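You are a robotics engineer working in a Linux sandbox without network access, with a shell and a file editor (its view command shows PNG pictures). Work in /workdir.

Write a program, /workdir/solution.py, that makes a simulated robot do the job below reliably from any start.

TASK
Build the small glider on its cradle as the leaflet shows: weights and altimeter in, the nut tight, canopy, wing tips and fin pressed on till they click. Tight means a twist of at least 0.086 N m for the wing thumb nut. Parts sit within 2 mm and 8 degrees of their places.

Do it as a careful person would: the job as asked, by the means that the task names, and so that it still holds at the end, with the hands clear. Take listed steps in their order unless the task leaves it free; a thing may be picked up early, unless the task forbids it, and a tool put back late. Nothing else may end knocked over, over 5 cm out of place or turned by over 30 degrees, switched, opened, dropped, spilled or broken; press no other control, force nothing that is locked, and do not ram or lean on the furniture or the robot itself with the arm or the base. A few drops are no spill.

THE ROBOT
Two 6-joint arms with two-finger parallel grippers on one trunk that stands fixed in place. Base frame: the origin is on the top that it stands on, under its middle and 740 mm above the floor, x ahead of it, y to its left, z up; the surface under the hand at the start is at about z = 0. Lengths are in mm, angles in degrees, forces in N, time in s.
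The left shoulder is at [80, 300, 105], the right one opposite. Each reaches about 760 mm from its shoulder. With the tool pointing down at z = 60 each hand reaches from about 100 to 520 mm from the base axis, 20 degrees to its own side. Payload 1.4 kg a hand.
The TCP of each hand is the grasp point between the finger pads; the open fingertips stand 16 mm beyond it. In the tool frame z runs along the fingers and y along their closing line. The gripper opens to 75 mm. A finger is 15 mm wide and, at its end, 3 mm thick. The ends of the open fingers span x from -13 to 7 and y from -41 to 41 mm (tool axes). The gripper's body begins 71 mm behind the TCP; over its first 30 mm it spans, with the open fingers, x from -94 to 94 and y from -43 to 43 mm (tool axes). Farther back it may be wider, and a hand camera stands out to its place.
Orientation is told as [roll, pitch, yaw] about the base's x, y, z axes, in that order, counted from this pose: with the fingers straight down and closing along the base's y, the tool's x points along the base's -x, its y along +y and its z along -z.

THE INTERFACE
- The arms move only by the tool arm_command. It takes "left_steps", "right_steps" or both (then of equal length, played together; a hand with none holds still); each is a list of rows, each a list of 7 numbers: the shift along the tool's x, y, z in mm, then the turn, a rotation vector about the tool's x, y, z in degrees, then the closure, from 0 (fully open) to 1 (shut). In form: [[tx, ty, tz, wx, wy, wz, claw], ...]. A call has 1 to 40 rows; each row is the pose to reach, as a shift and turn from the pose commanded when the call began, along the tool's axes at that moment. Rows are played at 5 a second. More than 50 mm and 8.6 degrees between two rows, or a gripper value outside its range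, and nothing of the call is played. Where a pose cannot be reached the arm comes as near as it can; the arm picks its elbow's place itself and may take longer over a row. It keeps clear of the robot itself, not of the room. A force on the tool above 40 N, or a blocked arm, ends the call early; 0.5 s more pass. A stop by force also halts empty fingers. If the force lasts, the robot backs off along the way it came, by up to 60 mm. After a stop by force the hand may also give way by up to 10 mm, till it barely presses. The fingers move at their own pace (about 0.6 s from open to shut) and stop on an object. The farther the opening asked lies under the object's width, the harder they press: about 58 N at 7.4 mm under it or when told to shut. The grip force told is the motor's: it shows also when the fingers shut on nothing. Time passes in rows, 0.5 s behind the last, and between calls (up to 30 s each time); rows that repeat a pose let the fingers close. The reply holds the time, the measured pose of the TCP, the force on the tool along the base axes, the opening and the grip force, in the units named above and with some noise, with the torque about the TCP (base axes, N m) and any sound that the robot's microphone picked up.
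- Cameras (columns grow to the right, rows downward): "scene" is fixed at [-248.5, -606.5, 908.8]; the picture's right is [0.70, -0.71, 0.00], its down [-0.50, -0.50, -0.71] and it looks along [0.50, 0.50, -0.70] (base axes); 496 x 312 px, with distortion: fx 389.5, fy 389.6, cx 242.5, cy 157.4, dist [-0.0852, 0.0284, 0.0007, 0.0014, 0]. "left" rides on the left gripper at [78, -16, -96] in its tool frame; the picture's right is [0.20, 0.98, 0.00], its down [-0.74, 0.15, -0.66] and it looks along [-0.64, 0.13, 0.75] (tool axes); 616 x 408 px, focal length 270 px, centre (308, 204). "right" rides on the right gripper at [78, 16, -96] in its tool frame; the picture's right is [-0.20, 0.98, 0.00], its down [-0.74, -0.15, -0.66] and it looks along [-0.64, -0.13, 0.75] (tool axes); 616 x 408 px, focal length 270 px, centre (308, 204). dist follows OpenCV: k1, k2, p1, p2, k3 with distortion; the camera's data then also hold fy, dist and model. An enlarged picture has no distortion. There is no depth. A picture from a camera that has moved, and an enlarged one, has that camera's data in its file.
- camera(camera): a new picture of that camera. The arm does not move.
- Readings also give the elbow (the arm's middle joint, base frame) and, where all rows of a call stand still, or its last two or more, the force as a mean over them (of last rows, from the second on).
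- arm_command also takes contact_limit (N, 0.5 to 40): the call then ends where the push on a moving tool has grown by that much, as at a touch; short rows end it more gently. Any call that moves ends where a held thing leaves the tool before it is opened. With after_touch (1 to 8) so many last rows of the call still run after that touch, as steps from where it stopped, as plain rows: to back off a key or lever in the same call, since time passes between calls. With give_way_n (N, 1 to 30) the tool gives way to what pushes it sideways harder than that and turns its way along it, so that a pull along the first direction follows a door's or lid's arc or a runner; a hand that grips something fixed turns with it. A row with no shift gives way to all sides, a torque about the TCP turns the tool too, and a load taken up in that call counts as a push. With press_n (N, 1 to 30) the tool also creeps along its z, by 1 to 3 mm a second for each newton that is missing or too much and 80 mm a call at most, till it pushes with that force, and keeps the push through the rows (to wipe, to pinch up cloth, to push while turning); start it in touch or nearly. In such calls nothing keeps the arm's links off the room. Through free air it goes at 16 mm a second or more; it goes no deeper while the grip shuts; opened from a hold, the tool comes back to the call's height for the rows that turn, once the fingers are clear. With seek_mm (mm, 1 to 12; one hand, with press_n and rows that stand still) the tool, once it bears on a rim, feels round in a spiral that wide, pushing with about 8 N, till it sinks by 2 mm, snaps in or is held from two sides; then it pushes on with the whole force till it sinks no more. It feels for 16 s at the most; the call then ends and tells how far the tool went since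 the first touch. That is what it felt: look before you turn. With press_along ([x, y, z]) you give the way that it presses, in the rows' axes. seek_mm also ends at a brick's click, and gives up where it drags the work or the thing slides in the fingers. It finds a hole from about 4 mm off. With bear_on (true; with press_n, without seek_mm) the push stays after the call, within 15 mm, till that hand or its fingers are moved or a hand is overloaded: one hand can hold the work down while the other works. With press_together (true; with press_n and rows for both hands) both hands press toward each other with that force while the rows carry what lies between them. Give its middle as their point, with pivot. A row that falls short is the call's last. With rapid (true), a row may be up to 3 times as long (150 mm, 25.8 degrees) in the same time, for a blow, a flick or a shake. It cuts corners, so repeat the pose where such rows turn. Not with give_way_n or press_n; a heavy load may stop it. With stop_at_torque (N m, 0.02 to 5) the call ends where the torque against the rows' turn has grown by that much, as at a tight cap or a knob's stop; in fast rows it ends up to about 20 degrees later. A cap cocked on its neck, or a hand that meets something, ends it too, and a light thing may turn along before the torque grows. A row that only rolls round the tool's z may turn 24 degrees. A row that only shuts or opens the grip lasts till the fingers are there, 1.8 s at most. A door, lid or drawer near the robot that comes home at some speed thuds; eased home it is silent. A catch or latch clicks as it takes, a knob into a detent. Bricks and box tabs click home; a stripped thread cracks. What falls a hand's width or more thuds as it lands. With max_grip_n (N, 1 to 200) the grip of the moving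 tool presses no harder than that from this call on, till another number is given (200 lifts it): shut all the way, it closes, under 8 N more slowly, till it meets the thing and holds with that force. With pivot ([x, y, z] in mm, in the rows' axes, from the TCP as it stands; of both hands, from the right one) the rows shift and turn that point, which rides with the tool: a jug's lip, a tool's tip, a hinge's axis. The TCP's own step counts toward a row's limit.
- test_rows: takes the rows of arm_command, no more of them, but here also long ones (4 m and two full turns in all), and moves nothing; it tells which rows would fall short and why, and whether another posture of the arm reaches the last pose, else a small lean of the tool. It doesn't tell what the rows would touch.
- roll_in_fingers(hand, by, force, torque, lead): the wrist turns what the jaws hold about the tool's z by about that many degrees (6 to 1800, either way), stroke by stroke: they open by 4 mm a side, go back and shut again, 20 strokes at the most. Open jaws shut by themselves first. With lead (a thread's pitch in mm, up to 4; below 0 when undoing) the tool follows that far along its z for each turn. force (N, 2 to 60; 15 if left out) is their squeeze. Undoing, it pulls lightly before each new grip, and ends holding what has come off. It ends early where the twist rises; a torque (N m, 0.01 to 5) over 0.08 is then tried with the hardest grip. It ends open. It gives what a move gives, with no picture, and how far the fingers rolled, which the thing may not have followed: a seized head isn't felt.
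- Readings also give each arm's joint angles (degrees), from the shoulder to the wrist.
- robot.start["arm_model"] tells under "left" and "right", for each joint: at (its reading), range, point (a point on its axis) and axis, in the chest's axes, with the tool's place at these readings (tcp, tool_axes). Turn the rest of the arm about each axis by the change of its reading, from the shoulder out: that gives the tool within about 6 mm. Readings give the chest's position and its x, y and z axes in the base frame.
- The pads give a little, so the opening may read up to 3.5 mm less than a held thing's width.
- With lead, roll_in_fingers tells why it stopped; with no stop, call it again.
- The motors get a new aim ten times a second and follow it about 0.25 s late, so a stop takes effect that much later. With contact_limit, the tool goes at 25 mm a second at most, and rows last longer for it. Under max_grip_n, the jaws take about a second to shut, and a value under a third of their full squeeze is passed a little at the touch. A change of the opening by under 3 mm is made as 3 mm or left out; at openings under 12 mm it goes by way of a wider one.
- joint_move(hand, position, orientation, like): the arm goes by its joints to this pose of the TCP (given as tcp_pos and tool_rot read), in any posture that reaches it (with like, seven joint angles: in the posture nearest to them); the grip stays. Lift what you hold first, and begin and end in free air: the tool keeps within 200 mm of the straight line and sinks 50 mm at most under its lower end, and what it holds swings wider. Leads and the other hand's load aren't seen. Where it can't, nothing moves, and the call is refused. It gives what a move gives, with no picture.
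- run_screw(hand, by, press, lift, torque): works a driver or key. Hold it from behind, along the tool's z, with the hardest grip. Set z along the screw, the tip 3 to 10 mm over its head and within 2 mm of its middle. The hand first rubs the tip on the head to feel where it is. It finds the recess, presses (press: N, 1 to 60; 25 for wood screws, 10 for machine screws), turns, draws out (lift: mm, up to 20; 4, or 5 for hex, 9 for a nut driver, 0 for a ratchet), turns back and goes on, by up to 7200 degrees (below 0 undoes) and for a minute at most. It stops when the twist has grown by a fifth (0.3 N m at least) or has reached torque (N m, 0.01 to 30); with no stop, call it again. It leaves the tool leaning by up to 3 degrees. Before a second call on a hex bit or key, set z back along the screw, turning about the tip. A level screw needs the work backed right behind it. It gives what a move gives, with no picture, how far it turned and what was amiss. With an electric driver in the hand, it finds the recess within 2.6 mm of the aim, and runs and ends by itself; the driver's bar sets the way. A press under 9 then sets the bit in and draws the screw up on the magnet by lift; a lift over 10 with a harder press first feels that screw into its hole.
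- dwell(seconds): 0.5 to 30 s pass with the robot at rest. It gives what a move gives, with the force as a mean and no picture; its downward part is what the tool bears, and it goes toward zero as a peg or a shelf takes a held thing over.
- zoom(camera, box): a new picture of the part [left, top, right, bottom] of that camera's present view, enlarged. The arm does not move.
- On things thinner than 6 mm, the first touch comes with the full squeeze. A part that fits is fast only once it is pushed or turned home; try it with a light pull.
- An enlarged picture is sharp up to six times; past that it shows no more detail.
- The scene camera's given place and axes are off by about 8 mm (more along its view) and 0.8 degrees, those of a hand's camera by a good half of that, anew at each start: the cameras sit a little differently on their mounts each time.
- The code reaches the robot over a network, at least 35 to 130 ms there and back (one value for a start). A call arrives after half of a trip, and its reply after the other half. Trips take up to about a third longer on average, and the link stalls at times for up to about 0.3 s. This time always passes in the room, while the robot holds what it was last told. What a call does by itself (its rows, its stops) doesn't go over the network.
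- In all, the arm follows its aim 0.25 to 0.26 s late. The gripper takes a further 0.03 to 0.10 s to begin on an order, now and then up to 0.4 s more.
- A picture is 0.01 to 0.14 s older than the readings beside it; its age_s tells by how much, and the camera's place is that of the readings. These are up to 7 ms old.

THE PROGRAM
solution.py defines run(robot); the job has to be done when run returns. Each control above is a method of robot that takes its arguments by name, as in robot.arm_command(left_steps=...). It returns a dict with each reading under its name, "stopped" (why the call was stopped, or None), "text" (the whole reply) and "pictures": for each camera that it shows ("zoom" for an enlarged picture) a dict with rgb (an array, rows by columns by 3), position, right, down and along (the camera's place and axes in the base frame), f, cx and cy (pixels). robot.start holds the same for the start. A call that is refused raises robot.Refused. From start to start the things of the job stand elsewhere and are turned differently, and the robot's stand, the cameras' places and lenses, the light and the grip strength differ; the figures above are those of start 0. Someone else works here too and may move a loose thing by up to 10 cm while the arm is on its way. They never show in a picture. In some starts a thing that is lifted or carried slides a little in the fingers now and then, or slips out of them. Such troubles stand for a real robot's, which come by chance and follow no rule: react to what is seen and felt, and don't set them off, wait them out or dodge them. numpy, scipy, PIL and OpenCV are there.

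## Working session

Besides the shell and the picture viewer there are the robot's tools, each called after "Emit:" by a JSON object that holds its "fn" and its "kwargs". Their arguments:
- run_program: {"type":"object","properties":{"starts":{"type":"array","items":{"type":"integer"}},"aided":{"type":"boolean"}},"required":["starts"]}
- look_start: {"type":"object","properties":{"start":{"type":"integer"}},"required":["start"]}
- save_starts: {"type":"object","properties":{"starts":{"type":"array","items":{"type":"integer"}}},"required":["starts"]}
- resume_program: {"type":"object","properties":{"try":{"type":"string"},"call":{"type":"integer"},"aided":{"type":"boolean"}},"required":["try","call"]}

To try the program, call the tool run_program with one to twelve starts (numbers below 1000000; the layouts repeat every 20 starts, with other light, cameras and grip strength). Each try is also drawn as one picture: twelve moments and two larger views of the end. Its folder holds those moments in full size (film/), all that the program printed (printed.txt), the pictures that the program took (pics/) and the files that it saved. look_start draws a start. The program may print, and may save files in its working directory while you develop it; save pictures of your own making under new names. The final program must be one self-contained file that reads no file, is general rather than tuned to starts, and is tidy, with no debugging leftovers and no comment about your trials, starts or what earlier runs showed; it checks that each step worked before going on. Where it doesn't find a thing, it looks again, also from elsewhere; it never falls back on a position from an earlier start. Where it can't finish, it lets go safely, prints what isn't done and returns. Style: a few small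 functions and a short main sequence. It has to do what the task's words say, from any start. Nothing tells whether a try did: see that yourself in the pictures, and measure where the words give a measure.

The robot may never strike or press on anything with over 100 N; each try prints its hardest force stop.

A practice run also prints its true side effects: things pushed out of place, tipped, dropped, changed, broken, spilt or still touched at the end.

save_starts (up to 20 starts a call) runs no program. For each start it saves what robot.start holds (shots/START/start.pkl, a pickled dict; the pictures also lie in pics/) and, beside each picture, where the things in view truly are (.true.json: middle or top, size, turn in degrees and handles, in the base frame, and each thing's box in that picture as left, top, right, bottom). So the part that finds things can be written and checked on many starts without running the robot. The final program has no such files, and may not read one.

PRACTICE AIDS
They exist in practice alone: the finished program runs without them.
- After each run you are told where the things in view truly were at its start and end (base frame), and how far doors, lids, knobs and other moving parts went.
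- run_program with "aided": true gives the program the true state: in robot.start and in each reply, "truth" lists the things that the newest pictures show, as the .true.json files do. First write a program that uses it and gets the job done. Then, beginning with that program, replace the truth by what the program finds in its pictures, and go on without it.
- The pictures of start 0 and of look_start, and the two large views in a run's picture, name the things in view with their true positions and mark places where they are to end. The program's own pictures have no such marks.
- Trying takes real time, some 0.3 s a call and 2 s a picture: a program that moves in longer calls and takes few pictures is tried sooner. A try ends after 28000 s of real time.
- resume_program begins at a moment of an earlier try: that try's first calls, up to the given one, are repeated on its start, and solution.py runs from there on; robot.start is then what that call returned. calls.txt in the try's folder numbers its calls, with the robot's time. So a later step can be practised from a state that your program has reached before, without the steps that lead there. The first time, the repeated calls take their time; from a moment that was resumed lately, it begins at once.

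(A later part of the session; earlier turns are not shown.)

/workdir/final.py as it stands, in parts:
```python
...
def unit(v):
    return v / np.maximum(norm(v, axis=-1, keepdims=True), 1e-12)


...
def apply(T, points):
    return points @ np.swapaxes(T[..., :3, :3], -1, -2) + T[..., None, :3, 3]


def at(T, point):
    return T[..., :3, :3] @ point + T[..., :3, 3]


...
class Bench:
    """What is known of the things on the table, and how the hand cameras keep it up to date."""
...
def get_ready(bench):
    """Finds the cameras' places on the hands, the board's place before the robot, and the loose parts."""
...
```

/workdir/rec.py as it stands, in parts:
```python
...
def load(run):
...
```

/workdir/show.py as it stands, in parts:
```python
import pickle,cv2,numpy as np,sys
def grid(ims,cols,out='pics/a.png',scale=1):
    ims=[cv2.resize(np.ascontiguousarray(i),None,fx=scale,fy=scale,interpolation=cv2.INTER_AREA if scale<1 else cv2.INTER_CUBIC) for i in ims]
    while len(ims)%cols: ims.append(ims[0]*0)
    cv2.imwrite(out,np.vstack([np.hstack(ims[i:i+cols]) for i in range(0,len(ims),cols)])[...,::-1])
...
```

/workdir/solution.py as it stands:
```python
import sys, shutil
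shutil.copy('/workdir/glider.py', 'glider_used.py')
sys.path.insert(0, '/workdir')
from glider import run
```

```bash
cd /workdir; for r in 002_start1 003_start17 004_start17 005_start5; do echo $r; ls runs/$r runs/$r/pics | grep -v json | tr '\n' ' ' | cut -c1-600; echo; done; cat sheet.py
```

```text
002_start1
runs/002_start1: pics  runs/002_start1/pics: 000_scene.png 

003_start17
runs/003_start17: film.png printed.txt solution.py 

004_start17
runs/004_start17: calls.txt film.png fus.pkl fus_zoom.png l1.pkl l1_left.png l1z.pkl l1z_zoom.png leaf.pkl leaf_zoom.png printed.txt solution.py 

005_start5
runs/005_start5: calls.txt film.png fin.pkl fin.png fin2.pkl fin2.png green.pkl green.png hleaf00.pkl hleaf00.png hleaf01.pkl hleaf01.png hleaf10.pkl hleaf10.png hleaf11.pkl hleaf11.png hleaf20.pkl hleaf20.png hleaf21.pkl hleaf21.png l1.pkl l1.png l2.pkl l2.png l3.pkl l3.png l4.pkl l4.png l5.pkl l5.png leaf00.pkl leaf00.png leaf01.pkl leaf01.png leaf10.pkl leaf10.png leaf11.pkl leaf11.png leaf20.pkl leaf20.png leaf21.pkl leaf21.png mid.pkl mid.png nose.pkl nose.png printed.txt r1.pkl r1.png r2.pkl r2.png red.pkl red.png red2.pkl red2.png solution.py tail.pkl tail.png washer.pkl washer.png 

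import sys
from PIL import Image
def sheet(files,cols,out,rot=0,scale=1):
    ims=[Image.open(f).convert('RGB').rotate(rot) for f in files]
    ims=[i.resize((int(i.width*scale),int(i.height*scale)),Image.LANCZOS) for i in ims]
    w=max(i.width for i in ims);h=max(i.height for i in ims)
    W=Image.new('RGB',(w*cols,h*((len(ims)+cols-1)//cols)))
    for k,i in enumerate(ims): W.paste(i,(k%cols*w,k//cols*h))
    W.save(out)
if __name__=='__main__':
    sheet(sys.argv[4:],int(sys.argv[1]),'pics/s.png',int(sys.argv[2]),float(sys.argv[3]))ls: cannot access 'runs/003_start17/pics': No such file or directory
ls: cannot access 'runs/004_start17/pics': No such file or directory
ls: cannot access 'runs/005_start5/pics': No such file or directory
```

```bash
cd /workdir; python sheet.py 2 180 1 runs/005_start5/hleaf{00,01,10,11,20,21}.png
```

```text
(no output)
```

View /workdir/pics/s.png

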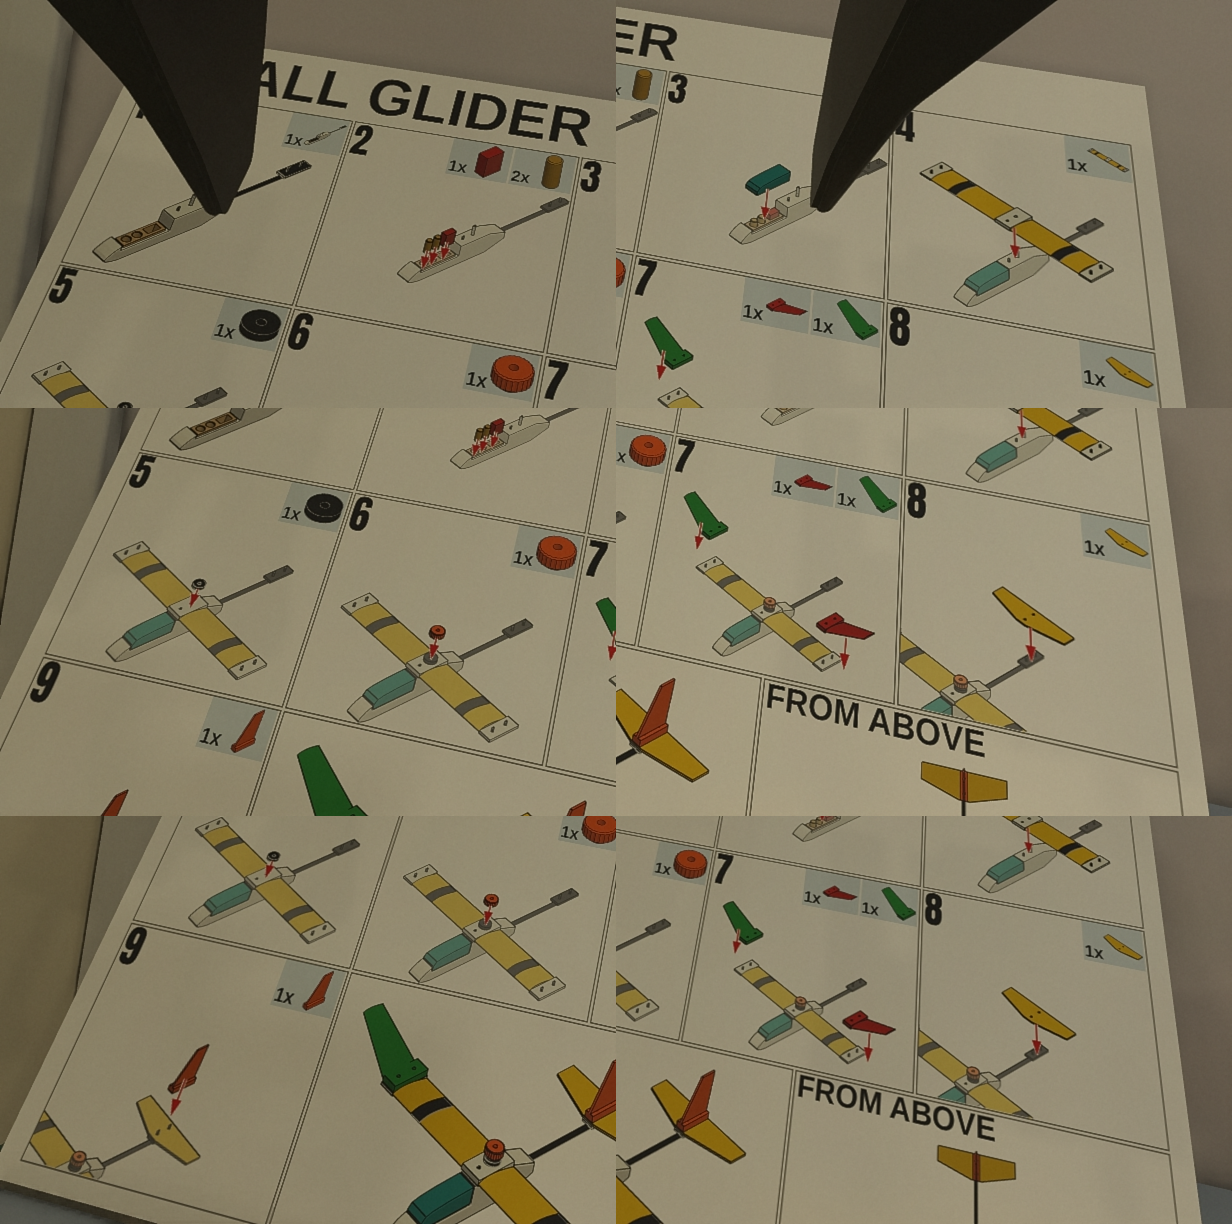

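```bash
cd /workdir; cat > lab.py <<'EOF'
# collects views of the altimeter from recorded runs
import sys,rec,glob,pickle,numpy as np
import final as m
class End(BaseException): pass
def key(n,k): return n,k.get('camera') or k.get('hand') or [s for s in k if s.endswith('_steps')]
class Robot:
    class Refused(Exception): pass
    def __init__(s,R): s.i=1; s.R=R; s.start=R[0]
    def __getattr__(s,name):
        def call(**kw):
            R=s.R
            js=[j for j in range(s.i,s.i+3) if key(*R[j][:2])==key(name,kw)]
            if not js:
                if name=='arm_command' and key(*R[s.i-1][:2])==key(name,kw): return R[s.i-1][2]
                raise End
            s.i=js[0]+1; return R[js[0]][2]
        return call
find=m.Bench.find; out=[]
def spy(self,view,thing):
    r=find(self,view,thing)
    if thing.name=='altimeter' and r:
        p=thing.sighting[1]; out.append(dict(run=run,rgb=p.rgb,f=p.f,centre=p.centre,camera=view.camera,T=thing.pose,sure=r))
    return r
m.Bench.find=spy
for run in sys.argv[2:]:
    run=run.split('/')[-1]
    try: m.get_ready(m.Bench(Robot(rec.load(run))))
    except (End,m.Impasse,m.Setback): pass
pickle.dump(out,open(sys.argv[1],'wb')); print(len(out))
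EOF
timeout 570 python lab.py /tmp/lab0.pkl runs/050_* runs/047_* & timeout 570 python lab.py /tmp/lab1.pkl runs/049_* runs/046_* runs/044_* ; wait
cat > t.py <<'EOF'
from final import *
import pickle,json
D=pickle.load(open('/tmp/lab0.pkl','rb'))+pickle.load(open('/tmp/lab1.pkl','rb')); tiles=[]
for d in D:
    T=d['T']; s=np.sign(at(inv(T),d['camera'][:3,3])[1]); x,z=np.meshgrid(np.linspace(13,-13,104)*s,np.linspace(28,-2,120))
    P=apply(inv(d['camera'])@T,np.stack([x,0*x+6*s,z],-1).reshape(-1,3)); uv=(P[:,:2]/P[:,2:]*d['f']+d['centre']).reshape(120,104,2).astype(np.float32)
    im=cv2.remap(d['rgb'],uv,None,cv2.INTER_LINEAR); im=(255*(im/255.)**.6).astype(np.uint8)
    c=abs(unit(at(inv(T),d['camera'][:3,3])-13*Z)[1]); cv2.putText(im,'%s %.2f'%(d['run'][9:],c),(2,10),0,.38,(0,255,255)); tiles.append(im)
while len(tiles)%12: tiles.append(tiles[0]*0)
cv2.imwrite('pics/a.png',np.vstack([np.hstack(tiles[k:k+12]) for k in range(0,len(tiles),12)])[...,::-1])
EOF
python t.py
```

```text
22
25
```

View /workdir/pics/a.png

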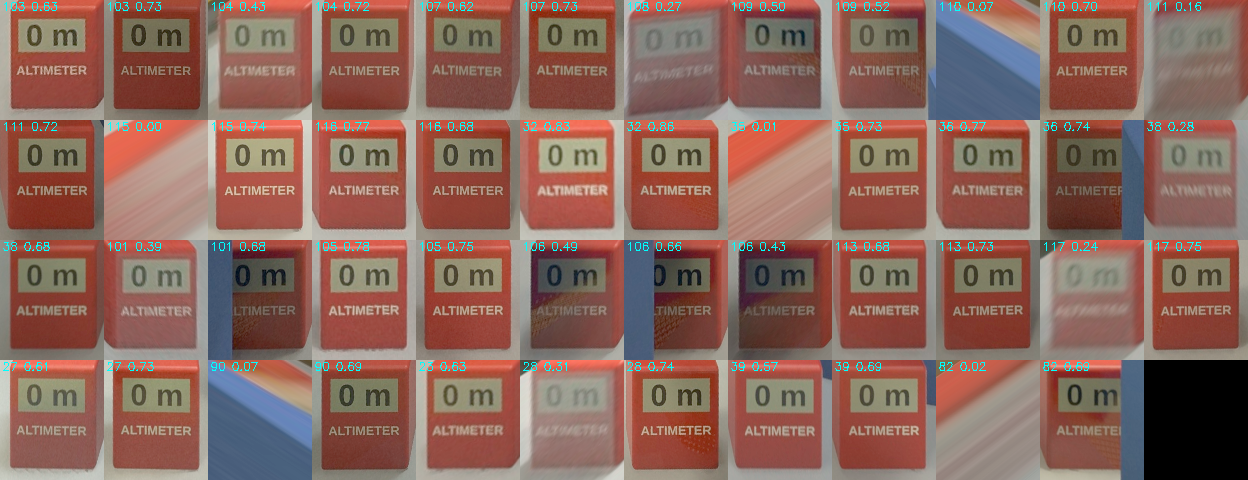

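```bash
cd /workdir && ls && cat build.py && cat resume.txt; ls exp.py 2>&1; wc -l src/*
```

```text
__pycache__
arm0.py
ba.pkl
ba.py
ba2.py
build.py
cmp.sh
dev.py
e.py
ed.py
exp_drop.py
ff.py
final.py
fingerP.pkl
fr.py
g.py
glider.py
kin.py
lab.py
lg.py
mc.py
model0.py
old
ov.py
pf.py
pics
rec.py
rect.py
reg.py
resume.txt
rp.py
runs
sc.py
sc2.py
sheet.py
shots
show.py
solution.py
src
start0
t.py
tab.py
tplan.py
vis.py
import glob,sys,re
src=''.join(open(f).read() for f in sorted(glob.glob('/workdir/src/[a-y]_*.py')))
open('/workdir/glider.py','w').write(src+open('/workdir/src/z_dev.py').read())
final=''.join(l for l in src.splitlines(True) if not re.match(r'\s*(note|checkpoint)\(',l)).rstrip()+'\n'
compile(final,'final','exec'); open('/workdir/final.py','w').write(final)
open('/workdir/solution.py','w').write(final if sys.argv[1:]==['final'] else "import sys, shutil\nshutil.copy('/workdir/glider.py', 'glider_used.py')\nsys.path.insert(0, '/workdir')\nfrom glider import run\n")
ls: cannot access 'exp.py': No such file or directory
   240 src/a_geom.py
   281 src/b_kit.py
   186 src/c_pic.py
   201 src/d_arm.py
   264 src/e_see.py
   181 src/f_plan.py
   131 src/g_move.py
   379 src/h_skills.py
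   119 src/i_main.py
    88 src/z_dev.py
  2070 total
```

```bash
cd /workdir && python build.py final && wc -l solution.py && sed -n 1,520p solution.py
```

```text
1960 solution.py
"""Builds the small glider on its cradle, guided by the two hand cameras.

Lengths are in mm and angles in degrees. Poses are 4x4 matrices in the frame of the rigging board: its origin lies on
the table under the middle of the fuselage, x runs to the tail and z up. A step is a shift and a rotation vector.
"""
import itertools
from contextlib import suppress
from dataclasses import dataclass

import cv2
import numpy as np
from numpy.linalg import inv, norm
from scipy.linalg import block_diag
from scipy.optimize import linprog
from scipy.spatial import ConvexHull
from scipy.spatial.transform import Rotation

X, Y, Z = np.eye(3)
STILL = np.zeros(6)


class Setback(Exception):
    """Something did not go as planned; the step has to be taken up again."""


class Impasse(Exception):
    """The job cannot go on."""


# ------------------------------------------------------------------------------------------------------------- poses

def unit(v):
    return v / np.maximum(norm(v, axis=-1, keepdims=True), 1e-12)


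def pose(shift=(0, 0, 0), turn=(0, 0, 0)):
    shift, turn = np.broadcast_arrays(np.array(shift, float), np.array(turn, float))
    T = np.tile(np.eye(4), shift.shape[:-1] + (1, 1))
    T[..., :3, :3] = Rotation.from_rotvec(np.radians(turn).reshape(-1, 3)).as_matrix().reshape(turn.shape + (3,))
    T[..., :3, 3] = shift
    return T


def turned(axis, angle):
    return pose(turn=np.multiply.outer(angle, axis))


def as_pose(step):
    return pose(step[..., :3], step[..., 3:])


def frame(origin, x, y, z):
    T = pose(origin)
    T[:3, :3] = Rotation.from_matrix(np.transpose([x, y, z])).as_matrix()
    return T


def raised(T, height):
    return pose(np.multiply.outer(height, Z)) @ T


def apply(T, points):
    return points @ np.swapaxes(T[..., :3, :3], -1, -2) + T[..., None, :3, 3]


def at(T, point):
    return T[..., :3, :3] @ point + T[..., :3, 3]


def nudged(T, step):
    """The pose after a step along the outer axes, turned about its own origin."""
    out = pose(turn=step[..., 3:]) @ T
    out[..., :3, 3] = T[..., :3, 3] + step[..., :3]
    return out


def step_between(A, B):
    R = B[..., :3, :3] @ np.swapaxes(A[..., :3, :3], -1, -2)
    turn = np.degrees(Rotation.from_matrix(R.reshape(-1, 3, 3)).as_rotvec()).reshape(R.shape[:-1])
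    return np.concatenate([B[..., :3, 3] - A[..., :3, 3], turn], -1)


def off_line(point, a, b):
    """The distance from the stretch between a and b."""
    share = np.clip(((point - a) * (b - a)).sum(-1) / ((b - a) ** 2).sum(-1), 0, 1)
    return norm(point - a - share[..., None] * (b - a), axis=-1)


def spread(shift, turn):
    return np.repeat([shift, turn], 3).astype(float)


# ------------------------------------------------------------------------------------------------------------ shapes

HUES = dict(red=(0, 13, 0.4), orange=(19, 13, 0.5), brass=(62, 34, 0.3), tan=(33, 16, 0.25), yellow=(50, 14, 0.4),
            green=(120, 25, 0.3), teal=(176, 16, 0.25), blue=(220, 22, 0.3))  # hue, half width, least saturation
COLOURS = ["line", "plain", "printed", "dark", *HUES]


class Solid:
    """The convex hull of some points, grown by a fillet. Only the edges of exact solids are matched in pictures."""

    def __init__(self, points, colour, fillet=0.0, exact=True):
        self.points, self.colour, self.fillet = np.array(points, float), colour, fillet
        hull = ConvexHull(self.points)
        normals = hull.equations[:, :3]
        self.planes = np.unique(hull.equations.round(5), axis=0) - [0, 0, 0, fillet]
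        self.edges = [(*np.delete(face, k), normals[i], normals[j])
                      for i, face in enumerate(hull.simplices) for k, j in enumerate(hull.neighbors[i])
                      if i < j and normals[i] @ normals[j] < 0.99995]
        self.exact = exact
        self.low, self.high = self.points.min(0) - fillet, self.points.max(0) + fillet
        self.corners = self.points + 0.8 * fillet * np.sign(self.points - (self.low + self.high) / 2)
        self.faces = hull.simplices

    def skin(self, spacing):
        """Points all over the surface."""
        points = [self.corners]
        for face in self.corners[self.faces]:
            n = int(np.ptp(face, axis=0).max() / spacing) + 1
            points.append(np.array([(i, j, n - i - j) for i in range(n + 1) for j in range(n + 1 - i)]) @ face / n)
        points = np.vstack(points)
        return points[np.unique((points / spacing).round(), axis=0, return_index=True)[1]]


class Mark:
    """A line on an upper face: the rim of a hole or a change of colour."""
    colour, fillet, exact, planes = "line", 0.0, True, None

    def __init__(self, points, closed=True):
        self.points = np.array(points, float)
        self.edges = [(i, (i + 1) % len(points), Z, Z) for i in range(len(points) - (not closed))]


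class Shape:
    """A body made of solids and marks."""

    def __init__(self, pieces):
        rows = [(p.points[a], p.points[b], n, m, p.fillet, COLOURS.index(p.colour), p.exact)
                for p in pieces for a, b, n, m in p.edges]
        self.a, self.b, self.n1, self.n2, self.fillet, self.colour, self.exact = map(np.array, zip(*rows))
        self.crease = (((self.n1 * self.n2).sum(1) < 0.8) & (self.fillet < 0.9)) | (self.colour == 0)
        self.solids = [p for p in pieces if p.planes is not None]
        self.corners = np.vstack([p.corners for p in self.solids])
        self.low, self.high = self.corners.min(0), self.corners.max(0)
        self.middle, self.size = (self.low + self.high) / 2, norm(self.high - self.low)

    def skin(self, spacing):
        return np.vstack([solid.skin(spacing) for solid in self.solids])

    def distance(self, points, reach):
        """How far the points lie outside the shape, up to the reach."""
        out = np.full(points.shape[:-1], float(reach))
        near = ((points > self.low - reach) & (points < self.high + reach)).all(-1)
        points, found = points[near], out[near]
        for solid in self.solids if len(points) else ():
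            i = np.flatnonzero(((points > solid.low - reach) & (points < solid.high + reach)).all(1))
            found[i] = np.minimum(found[i], (points[i] @ solid.planes[:, :3].T + solid.planes[:, 3]).max(1))
        out[near] = found
        return out

    def top(self, T, points):
        """The height of the shape's upper side over or under the points, at the pose T; 0 beside it."""
        heights = np.zeros(len(points))
        for solid in self.solids:
            planes = solid.planes @ inv(T)
            rise = np.where(abs(planes[:, 2]) < 1e-6, 1e-6, planes[:, 2])
            limits = -(points[:, :2] @ planes[:, :2].T + planes[:, 3]) / rise
            high, low = np.where(rise > 0, limits, np.inf).min(1), np.where(rise < 0, limits, -np.inf).max(1)
            heights = np.where(high > low, np.maximum(heights, high), heights)
        return heights

    def hides(self, eye, points, margin):
        """Which points lie behind the shape, grown by the margin, as seen from the eye."""
        hidden = np.zeros(len(points), bool)
        lengths, rays = norm(points - eye, axis=1), unit(points - eye)
        to = np.array([(p.low + p.high) / 2 for p in self.solids]) - eye
        radii = np.array([norm(p.high - p.low) / 2 for p in self.solids]) + 2 * abs(margin)
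        along = rays @ to.T
        near = ((to ** 2).sum(1) - along ** 2 < radii ** 2) & (along - radii < lengths[:, None])
        for k in np.flatnonzero(near.any(0)):
            i, planes = np.flatnonzero(near[:, k] & ~hidden), self.solids[k].planes
            slope = rays[i] @ planes[:, :3].T
            growth = margin - 0.45 * self.solids[k].fillet
            t = -(planes[:, :3] @ eye + planes[:, 3] - growth) / np.where(abs(slope) < 1e-9, 1e-9, slope)
            enter, leave = np.where(slope < 0, t, 0).max(1), np.where(slope < 0, np.inf, t).min(1)
            hidden[i] = enter < np.minimum(leave, lengths[i])
        return hidden

    def outline(self, eye, spacing):
        """Points along the edges that face the eye, about so many radians apart."""
        a, b = self.a, self.b
        ray = (a + b) / 2 - eye
        facing1, facing2 = -(self.n1 * unit(ray)).sum(1), -(self.n2 * unit(ray)).sum(1)
        rim = (facing1 > 0) != (facing2 > 0)
        mirroring = (self.colour == COLOURS.index("teal")) & (np.maximum(facing1, facing2) < 0.5)
        shown = self.exact & ((rim & ~mirroring) | ((facing1 > 0) & self.crease))
        side = np.cross(b - a, ray)
        count = np.minimum(norm(side, axis=1) / (ray ** 2).sum(1) / spacing, 150) * shown
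        total = np.cumsum(count)
        marks = np.arange(0.5, total[-1])
        e = np.searchsorted(total, marks)
        t = (total[e] - marks) / count[e]
        mean, side = unit(self.n1 + self.n2)[e], unit(side)[e]
        side *= np.sign((side * mean).sum(1) + 1e-9)[:, None]
        point = a[e] + t[:, None] * (b - a)[e] + self.fillet[e, None] * np.where(rim[e, None], side, mean)
        return dict(point=point, along=unit(b - a)[e], out=side, colour=self.colour[e], rim=rim[e])


def box(x, y, z, colour, fillet=0.3, exact=True):
    spans = [(min(span) + fillet, max(span) - fillet) for span in (x, y, z)]
    return Solid(list(itertools.product(*spans)), colour, fillet, exact)


def ring(x, y, z, radius, count=24):
    angles = np.arange(count) * 2 * np.pi / count
    return np.c_[x + radius * np.cos(angles), y + radius * np.sin(angles), np.full(count, z)]


def lathed(levels, x=0, y=0, count=24):
    """Points round an upright axis, for pairs of a height and a radius."""
    return np.vstack([ring(x, y, z, radius, count) for z, radius in levels])


def drum(height, radius, colour, fillet=0.2):
    return Solid(lathed([(fillet, radius - fillet), (height - fillet, radius - fillet)]), colour, fillet)


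def pin(x, y, foot, top, radius):
    return Solid(lathed([(foot, radius), (top - 1.1 * radius, radius), (top, 0.45 * radius)], x, y, 12), "plain")


def mirrored(points):
    return [(x, side * y, z) for x, y, z in points for side in (1, -1)]


def oblong(x, y, z):
    return Mark([(x[0], y[0], z), (x[1], y[0], z), (x[1], y[1], z), (x[0], y[1], z)])


# ----------------------------------------------------------------------------------------------------------- the kit

BOARD_X, BOARD_Y, BOARD_TOP = (-205, 325), (-470, 530), 9.0


def floor_height(points):
    x, y = points[..., 0], points[..., 1]
    return BOARD_TOP * ((x > BOARD_X[0]) & (x < BOARD_X[1]) & (y > BOARD_Y[0]) & (y < BOARD_Y[1]))


def board_shape():
    """The rigging board with the cradle (blue) and the rests for the larger parts (tan)."""
    pieces = [box((-193.2, -181.1), (-11.9, 11.9), (9, 45.6), "blue"),
              box((181.4, 192.4), (-7.7, 7.7), (9, 55.7), "blue"),
              oblong(BOARD_X, BOARD_Y, BOARD_TOP),
              box((-156, -114), (-275, -265), (9, 19), "tan", exact=False),
              box((-142, -128), (-117, -103), (9, 19), "tan", exact=False)]
    pieces += [box((x - 0.5, x + 0.5), BOARD_Y, (0, BOARD_TOP), "tan", exact=False) for x in BOARD_X]
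    pieces += [box(BOARD_X, (y - 0.5, y + 0.5), (0, BOARD_TOP), "tan", exact=False) for y in BOARD_Y]
    saddles = ((-144.3, -126.2), 34, 47, 15.6), ((-38.9, -20.8), 34, 47, 15.6), ((109.5, 127.7), 51, 58, 5.1)
    for x, floor, top, inner in saddles:
        pieces.append(box(x, (-29.85, 29.85), (9, floor), "blue"))
        pieces += [box(x, (side * inner, side * 29.85), (floor, top), "blue") for side in (1, -1)]
    for side, tip in ((1, 330.2), (-1, -345.2)):
        pieces += [box((-59.9, -20.2), (side * 152.1, side * 175.7), (9, 74), "blue"),
                   box((45, 115), -265 + side * np.array([105, 115]), (9, 23), "tan"),
                   box((25, 95), 220 + side * np.array([40, 50]), (9, 23), "tan"),
                   box((-87, -43), (tip - 8, tip + 8), (9, 19), "tan", exact=False),
                   box((-72, -46), tip + side * np.array([70, 78]), (9, 44), "tan", exact=False)]
    return Shape(pieces)


def leaflet_shape():
    profile = (130, 9), (322, 9), (255, 276), (235, 276)
    return Shape([Solid([(x, y, z) for y in (105, 525) for x, z in profile], "printed", exact=False)])


def mast_shape():
    return Shape([Solid(lathed([(0, radius), (top, radius)], count=8), "dark", exact=False)
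                  for radius, top in ((55, 25), (28, 700))])


def fuselage_shape():
    body = [(-70.45, 35.5), (-70.45, 72.8), (-9.1, 72.8), (-12.1, 35.5), (28.15, 49.35), (28.15, 60.1)]
    nose = [(-154.5, 12.5, 35.5), (-154.5, 12.5, 59.5), (-178.5, 4.5, 48.5), (-178.5, 4.5, 44.5)]
    boom = lathed([(29.6, 3.35), (134.6, 3.35)], 54.6, 0, 16)[:, ::-1]
    return Shape([box((-149.65, -76.6), (-10.56, 10.56), (52, 56), "tan", 0.7),
                  oblong((-105.4, -82.8), (-6.2, 6.2), 56),
                  Mark(ring(-137.1, 0, 56, 6.35)), Mark(ring(-119.2, 0, 56, 6.35)),
                  box((-156, -69), (-14, 14), (34, 52), "plain", 1.5, exact=False),
                  Solid(mirrored([(x, 12.5, z) for x, z in body]), "plain", 1.5),
                  Solid(mirrored(nose), "plain", 1.5, exact=False), Solid(boom, "dark"),
                  pin(-34, 0, 74.3, 95.25, 2.5), pin(-56, 0, 74.3, 81.35, 2),
                  box((131.65, 180), (-9, 9), (57.1, 60.7), "dark"),
                  pin(143.6, 0, 60.7, 71.2, 2), pin(167.6, 0, 60.7, 71.2, 2)])


def wing_shape():
    profile = [(-29, 0), (-29, 1.9), (-22, 6.3), (-10, 7.45), (8, 5.95), (29, 0.8), (29, 0)]
    pieces = [box((-29, 29), (-16, 16), (0, 7.35), "plain"),
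              Mark(ring(-16, 0, 7.35, 2.38)), Mark(ring(6, 0, 7.35, 2.87))]
    for side in (1, -1):
        pieces += [Solid([(x, side * y, z) for x, z in profile for y in (16, 155.8)], "yellow"),
                   box((-29, 29), (side * 155.8, side * 180), (0, 4.2), "plain")]
        pieces += [pin(x, side * 168.1, 4.2, 11.4, 2) for x in (-13, 13)]
        pieces += [Mark([(x, side * y, z + 0.05) for x, z in profile[1:-1]], closed=False) for y in (100, 117.8)]
    return Shape(pieces)


def tip_shape(colour, side):
    root = [(-28, 1.75), (27.3, 1.75), (-25, 6.4), (-12, 9.55), (27.3, 2.95)]
    end = [(-8.1, 34), (25.4, 34), (-6.1, 36.85), (1.9, 38.75), (25.4, 35.2)]
    blade = [(x, side * y, z) for y, section in ((11.35, root), (94.9, end)) for x, z in section]
    return Shape([box((-28, 28), (-side * 11.5, side * 11.35), (0, 8.45), colour), Solid(blade, colour),
                  Mark(ring(13, 0, 8.45, 2.33)), Mark(ring(-13, 0, 8.45, 2.33))])


def tailplane_shape():
    plate = mirrored([(x, y, z) for x, y in ((-24, 9.9), (-4.1, 80), (24, 80)) for z in (0, 2.6)])
    return Shape([Solid(plate, "yellow"), Mark(ring(12, 0, 2.6, 2.3)), Mark(ring(-12, 0, 2.6, 2.3))])


def fin_shape():
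    blade = mirrored([(-23.9, 1.43, 8.8), (23.7, 1.43, 8.8), (6.1, 1.43, 67.7), (28.75, 1.43, 67.7)])
    return Shape([box((-24, 24), (-6.5, 6.5), (0, 8.8), "orange"), Solid(blade, "orange")])


def canopy_shape():
    profile = [(-39.15, 1.2), (39.15, 1.2), (-39.15, 8.15), (-34, 14.7), (-23, 17.15), (0, 18.8), (39.15, 19.85)]
    return Shape([Solid(mirrored([(x, 12.4, z) for x, z in profile]), "teal", 1.2)])


def washer_shape():
    return Shape([drum(5.05, 11.05, "dark"), Mark(ring(0, 0, 5.05, 2.85))])


def nut_shape():
    wheel = lathed([(5, 11.15), (11.6, 11.15), (12.1, 10.55)])
    return Shape([Solid(wheel, "orange", 0.9), drum(4.2, 6.95, "orange"), Mark(ring(0, 0, 13, 2.8))])


def weight_shape():
    return Shape([Solid(lathed([(0, 4.9), (1, 5.9), (25, 5.9), (26, 4.9)]), "brass")])


def finger_shape(side):
    """A finger in the tool's frame, with its inner face at y = 0."""
    sections = [(16, -6.2, 5.2, 5.8, 2.5), (-12.5, -27.3, 7, 7.1, 6.6),
                (-49.3, -51, 8.7, 8.7, 20.2), (-66, -94, 2, 9.2, 25)]
    rings = [[(back, 0, z), (front, 0, z), (back, side * thick, z), (outer, side * thick, z)]
             for z, back, front, outer, thick in sections]
    shape = Shape([Solid(a + b, "dark", exact=k < 2) for k, (a, b) in enumerate(zip(rings, rings[1:]))])
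    shape.crease[:] = False
    return shape


def finger_hull(side):
    """The room that a finger takes up."""
    sections = (16, -7, 6.2, 2.8), (-49.3, -78, 10.5, 20.7), (-66, -94, 11, 25)
    points = [(x, side * y, z) for z, back, front, thick in sections for x in (back, front) for y in (0, thick)]
    return Solid(points, "dark")


FINGERS = {side: finger_shape(side) for side in (1, -1)}
HAND_BODY = Shape([box((-94, 10), (-45, 45), (-101, -68), "dark", exact=False),
                   box((-80, -8), (-36, 36), (-215, -101), "dark", exact=False)])


@dataclass
class Grasp:
    tool: np.ndarray  # the tool's pose in the thing's frame
    width: float
    cost: float


def pinches(point, closing, width, most_lean=40, depths=(4,), cost=0.0, approach=-Z):
    """Grasps that reach as far as the point, leaning about the closing line."""
    grasps = []
    for side, lean, depth in itertools.product((1, -1), range(-most_lean, most_lean + 1, 5), depths):
        back = depth * np.cos(np.radians(lean)) + 6 * abs(np.sin(np.radians(lean)))
        place = frame(point - back * approach, np.cross(side * closing, approach), side * closing, approach)
        price = cost + (min(abs(lean), 50) / 25) ** 2 + (max(depths) - depth) / 3
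        grasps.append(Grasp(place @ turned(Y, lean) @ pose((0.6, 0, depth - 16)), width, price))
    return grasps


@dataclass(eq=False)
class Thing:
    """A fixture or a part of the glider: what it looks like, how it is handled, and what is known of it."""
    name: str
    shape: Shape
    pose: np.ndarray = None
    slack: np.ndarray = None  # how far it may have left that pose, as a step along its slack axes
    colour: str = None
    grasps: list = ()
    twins: np.ndarray = None  # the moves of its own frame that leave it looking the same
    rests: list = ()  # the ways it can lie, as turns from upright
    seat: np.ndarray = None  # its place in the frame of the thing that carries it
    carrier: "Thing" = None
    entry: float = 0.0  # how far above its seat it first meets its hole or pins
    drop: float = 0.0  # how far above its seat it is let go
    aside: float = 0.0  # how far along x it keeps off its place on the way in
    deeper: float = 0.0  # how much lower than planned the fingers try to get
    tilts: tuple = (0,)  # how far its rear edge may be raised on the way in, for the arm to reach
    button: tuple = None  # where to push on it, if it has to click
    overhangs: bool = False  # a push on it would lift the glider's nose
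    proud: float = 0.0  # how far above its seat it rests till it is screwed down
    leeway: float = 0.0  # how much nearer than to other things the hand may come to it
    heading: float = 0.0  # the turn of its slack axes about the vertical
    found: bool = False
    placed: bool = False
    done: bool = False
    facing: tuple = (0, 0, 0)  # where its x pointed before it was lost
    sighting: tuple = None  # the last picture in which it was found

    def lying(self, rest, place, yaw):
        """Its pose when it lies on the board or the table with its middle over the place."""
        T = turned(Z, yaw) @ rest @ pose(-self.shape.middle)
        return pose((*place[:2], floor_height(place) - apply(T, self.shape.corners)[:, 2].min())) @ T

    def settled(self, T, things):
        """The pose in which it comes to rest on the things when it is lowered from above the pose T."""
        skin = self.shape.skin(7)
        for _ in range(3):
            points, middle = apply(T, skin), at(T, self.shape.middle)
            ground = np.max([floor_height(points), *[thing.shape.top(thing.pose, points) for thing in things]], 0)
            levers = np.c_[np.ones(len(points)), points[:, :2] - middle[:2]]
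            lift, a, b = linprog(X, -levers, points[:, 2] - ground, bounds=[(None, None), (-0.2, 0.2), (-0.2, 0.2)]).x
            T = pose(middle + lift * Z, np.degrees([b, -a, 0])) @ pose(-middle) @ T
        return T

    def yaws(self, rest, step):
        """The turns about the vertical that tell its ways of lying apart."""
        round_thing = len(self.twins) > 8 and abs(rest[2, 2]) > 0.9
        return range(0, 1 if round_thing else 180 if len(self.twins) > 1 else 360, step)

    @property
    def middle(self):
        return at(self.pose, self.shape.middle)

    @property
    def coloured(self):
        return [solid for solid in self.shape.solids if solid.colour == self.colour]

    @property
    def goal(self):
        return self.carrier.pose @ self.seat

    @property
    def firmness(self):
        """The inverse covariance of its pose."""
        axes = np.kron(np.eye(2), turned(Z, self.heading)[:3, :3])
        return axes / np.maximum(self.slack, 0.01) ** 2 @ axes.T

    def tilted(self, angle):
        """Its pose over the seat, tilted about its front edge."""
        front = pose(self.shape.low[0] * X)
        return self.goal @ front @ turned(Y, -angle) @ inv(front)


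# How unsure the pose of a thing is in each state, as a step.
LYING = np.array([1.5, 1.5, 0.15, 0.2, 0.2, 3.0])
FLAT = np.array([4.5, 4.5, 0.15, 0.2, 0.2, 9.0])
PERCHED = np.array([4.5, 4.5, 1, 2, 2, 9.0])
MOUNTED = np.array([0.6, 0.6, 0.3, 0.4, 0.2, 0.3])
SEATED = np.array([0.5, 0.5, 1.5, 1, 1, 2])
GRIPPED = np.array([0.7, 1.5, 0.15, 0.4, 0.4, 0.5])  # these three have y along the line on which the fingers close
HELD = np.array([0.35, 0.35, 0.7, 0.4, 1, 0.3])
SLID = np.array([4, 0.4, 4, 0.4, 10, 0.3])


def twins(height, count, flips=True):
    turns = turned(Z, np.arange(count) * 360 / count)
    return np.concatenate([turns, turns @ pose((0, 0, height), 180 * X)]) if flips else turns


def make_kit():
    """The fixtures, and the parts in the leaflet's order. A part with a rest on the board is looked for there first."""
    fuselage = Thing("fuselage", fuselage_shape(), pose(), MOUNTED)
    board = Thing("board", board_shape(), pose(), STILL, leeway=1.2)
    leaflet = Thing("leaflet", leaflet_shape(), pose(), STILL)
    upright, on_side, on_end = pose(), turned(X, 90), turned(Y, 90)

    def part(name, colour, shape, grasps, seat, entry, home=None, **more):
        more = dict(carrier=fuselage, rests=(upright,), twins=upright[None]) | more
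        return Thing(name, shape, home and pose(home), LYING, colour, grasps, seat=pose(seat), entry=entry, **more)

    def by_the_ends(approach, cost):
        return pinches(13 * Z + 2.5 * approach, Z, 26, 0, cost=cost, approach=approach)

    def weight(name, x):
        return part(name, "brass", weight_shape(), pinches(15 * Z, Y, 12, 90, depths=(4, 1.5)) + by_the_ends(X, 1),
                    (x, 0, 40), 16, rests=(upright, on_end), twins=twins(26, 24), drop=5)

    def tip(colour, side, y):
        return part(colour + " wing tip", colour, tip_shape(colour, side), pinches(3.7 * Z, X, 56, 25),
                    (0, side * 168.1, 4.2), 7.2, (-65.1, y, 19.1),
                    carrier=wing, rests=[turned(X, -side * 22.1)], button=(0, 0, 8.45))

    grasps = pinches(15 * Z, Y, 12, 90) + pinches(15 * Z, X, 22, 90, cost=1) + by_the_ends(Y, 2) + by_the_ends(X, 2)
    altimeter = part("altimeter", "red", Shape([box((-11, 11), (-6, 6), (0, 26), "red", 1.2)]), grasps,
                     (-94.1, 0, 40), 16, rests=(upright, on_side, on_end), twins=twins(26, 2), drop=5)
    grasps = [grasp for x in (0, -18, 18) for grasp in pinches(6 * Z + x * X, Y, 27.5, cost=abs(x) / 9)]
    canopy = part("canopy", "teal", canopy_shape(), grasps, (-113.1, 0, 52), 22, aside=-2, button=(0, 0, 20))
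    wing = part("wing", "yellow", wing_shape(), pinches(1.2 * Z, X, 58, 30),
                (-40, 0, 74.3), 21, (80, -265, 23), drop=1.5)
    washer = part("washer", "dark", washer_shape(), pinches(0.2 * Z, Y, 22, 30),
                  (-34, 0, 81.65), 13.6, (-135.1, -110, 19.05), twins=twins(5.05, 24), drop=2)
    nut = part("nut", "orange", nut_shape(), pinches(3 * Z, Y, 24, 45),
               (-34, 0, 86.7), 8.5, twins=twins(13, 72, False), drop=4, proud=4.8)
    tailplane = part("tailplane", "yellow", tailplane_shape(), pinches(0.3 * Z, X, 48, 45, depths=(1,)),
                     (155.6, 0, 60.7), 10.5, (60, 220, 23), drop=3.5, deeper=2, tilts=(0, 3, 6, 9), overhangs=True)
    grasps = pinches(18 * Z, Y, 2.9, 50) + pinches(2 * X + 36 * Z, Y, 2.9, 50, cost=1)
    grasps += [grasp for way in (Y, -Y) for grasp in pinches(6.5 * Z + 4.5 * way, X, 48, 50, cost=4, approach=way)]
    fin = part("fin", "orange", fin_shape(), grasps, (155.6, 0, 63.3), 7.9, (-135.1, -269.9, 19),
               rests=turned(X, np.array([0, 94.9, -94.9])), button=(9, 0, 67.7), overhangs=True)
    parts = [weight("front weight", -137.1), weight("rear weight", -119.2), altimeter, canopy, wing, washer, nut,
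             tip("green", 1, 330.2), tip("red", -1, -345.2), tailplane, fin]
    return [board, leaflet, fuselage], parts
```

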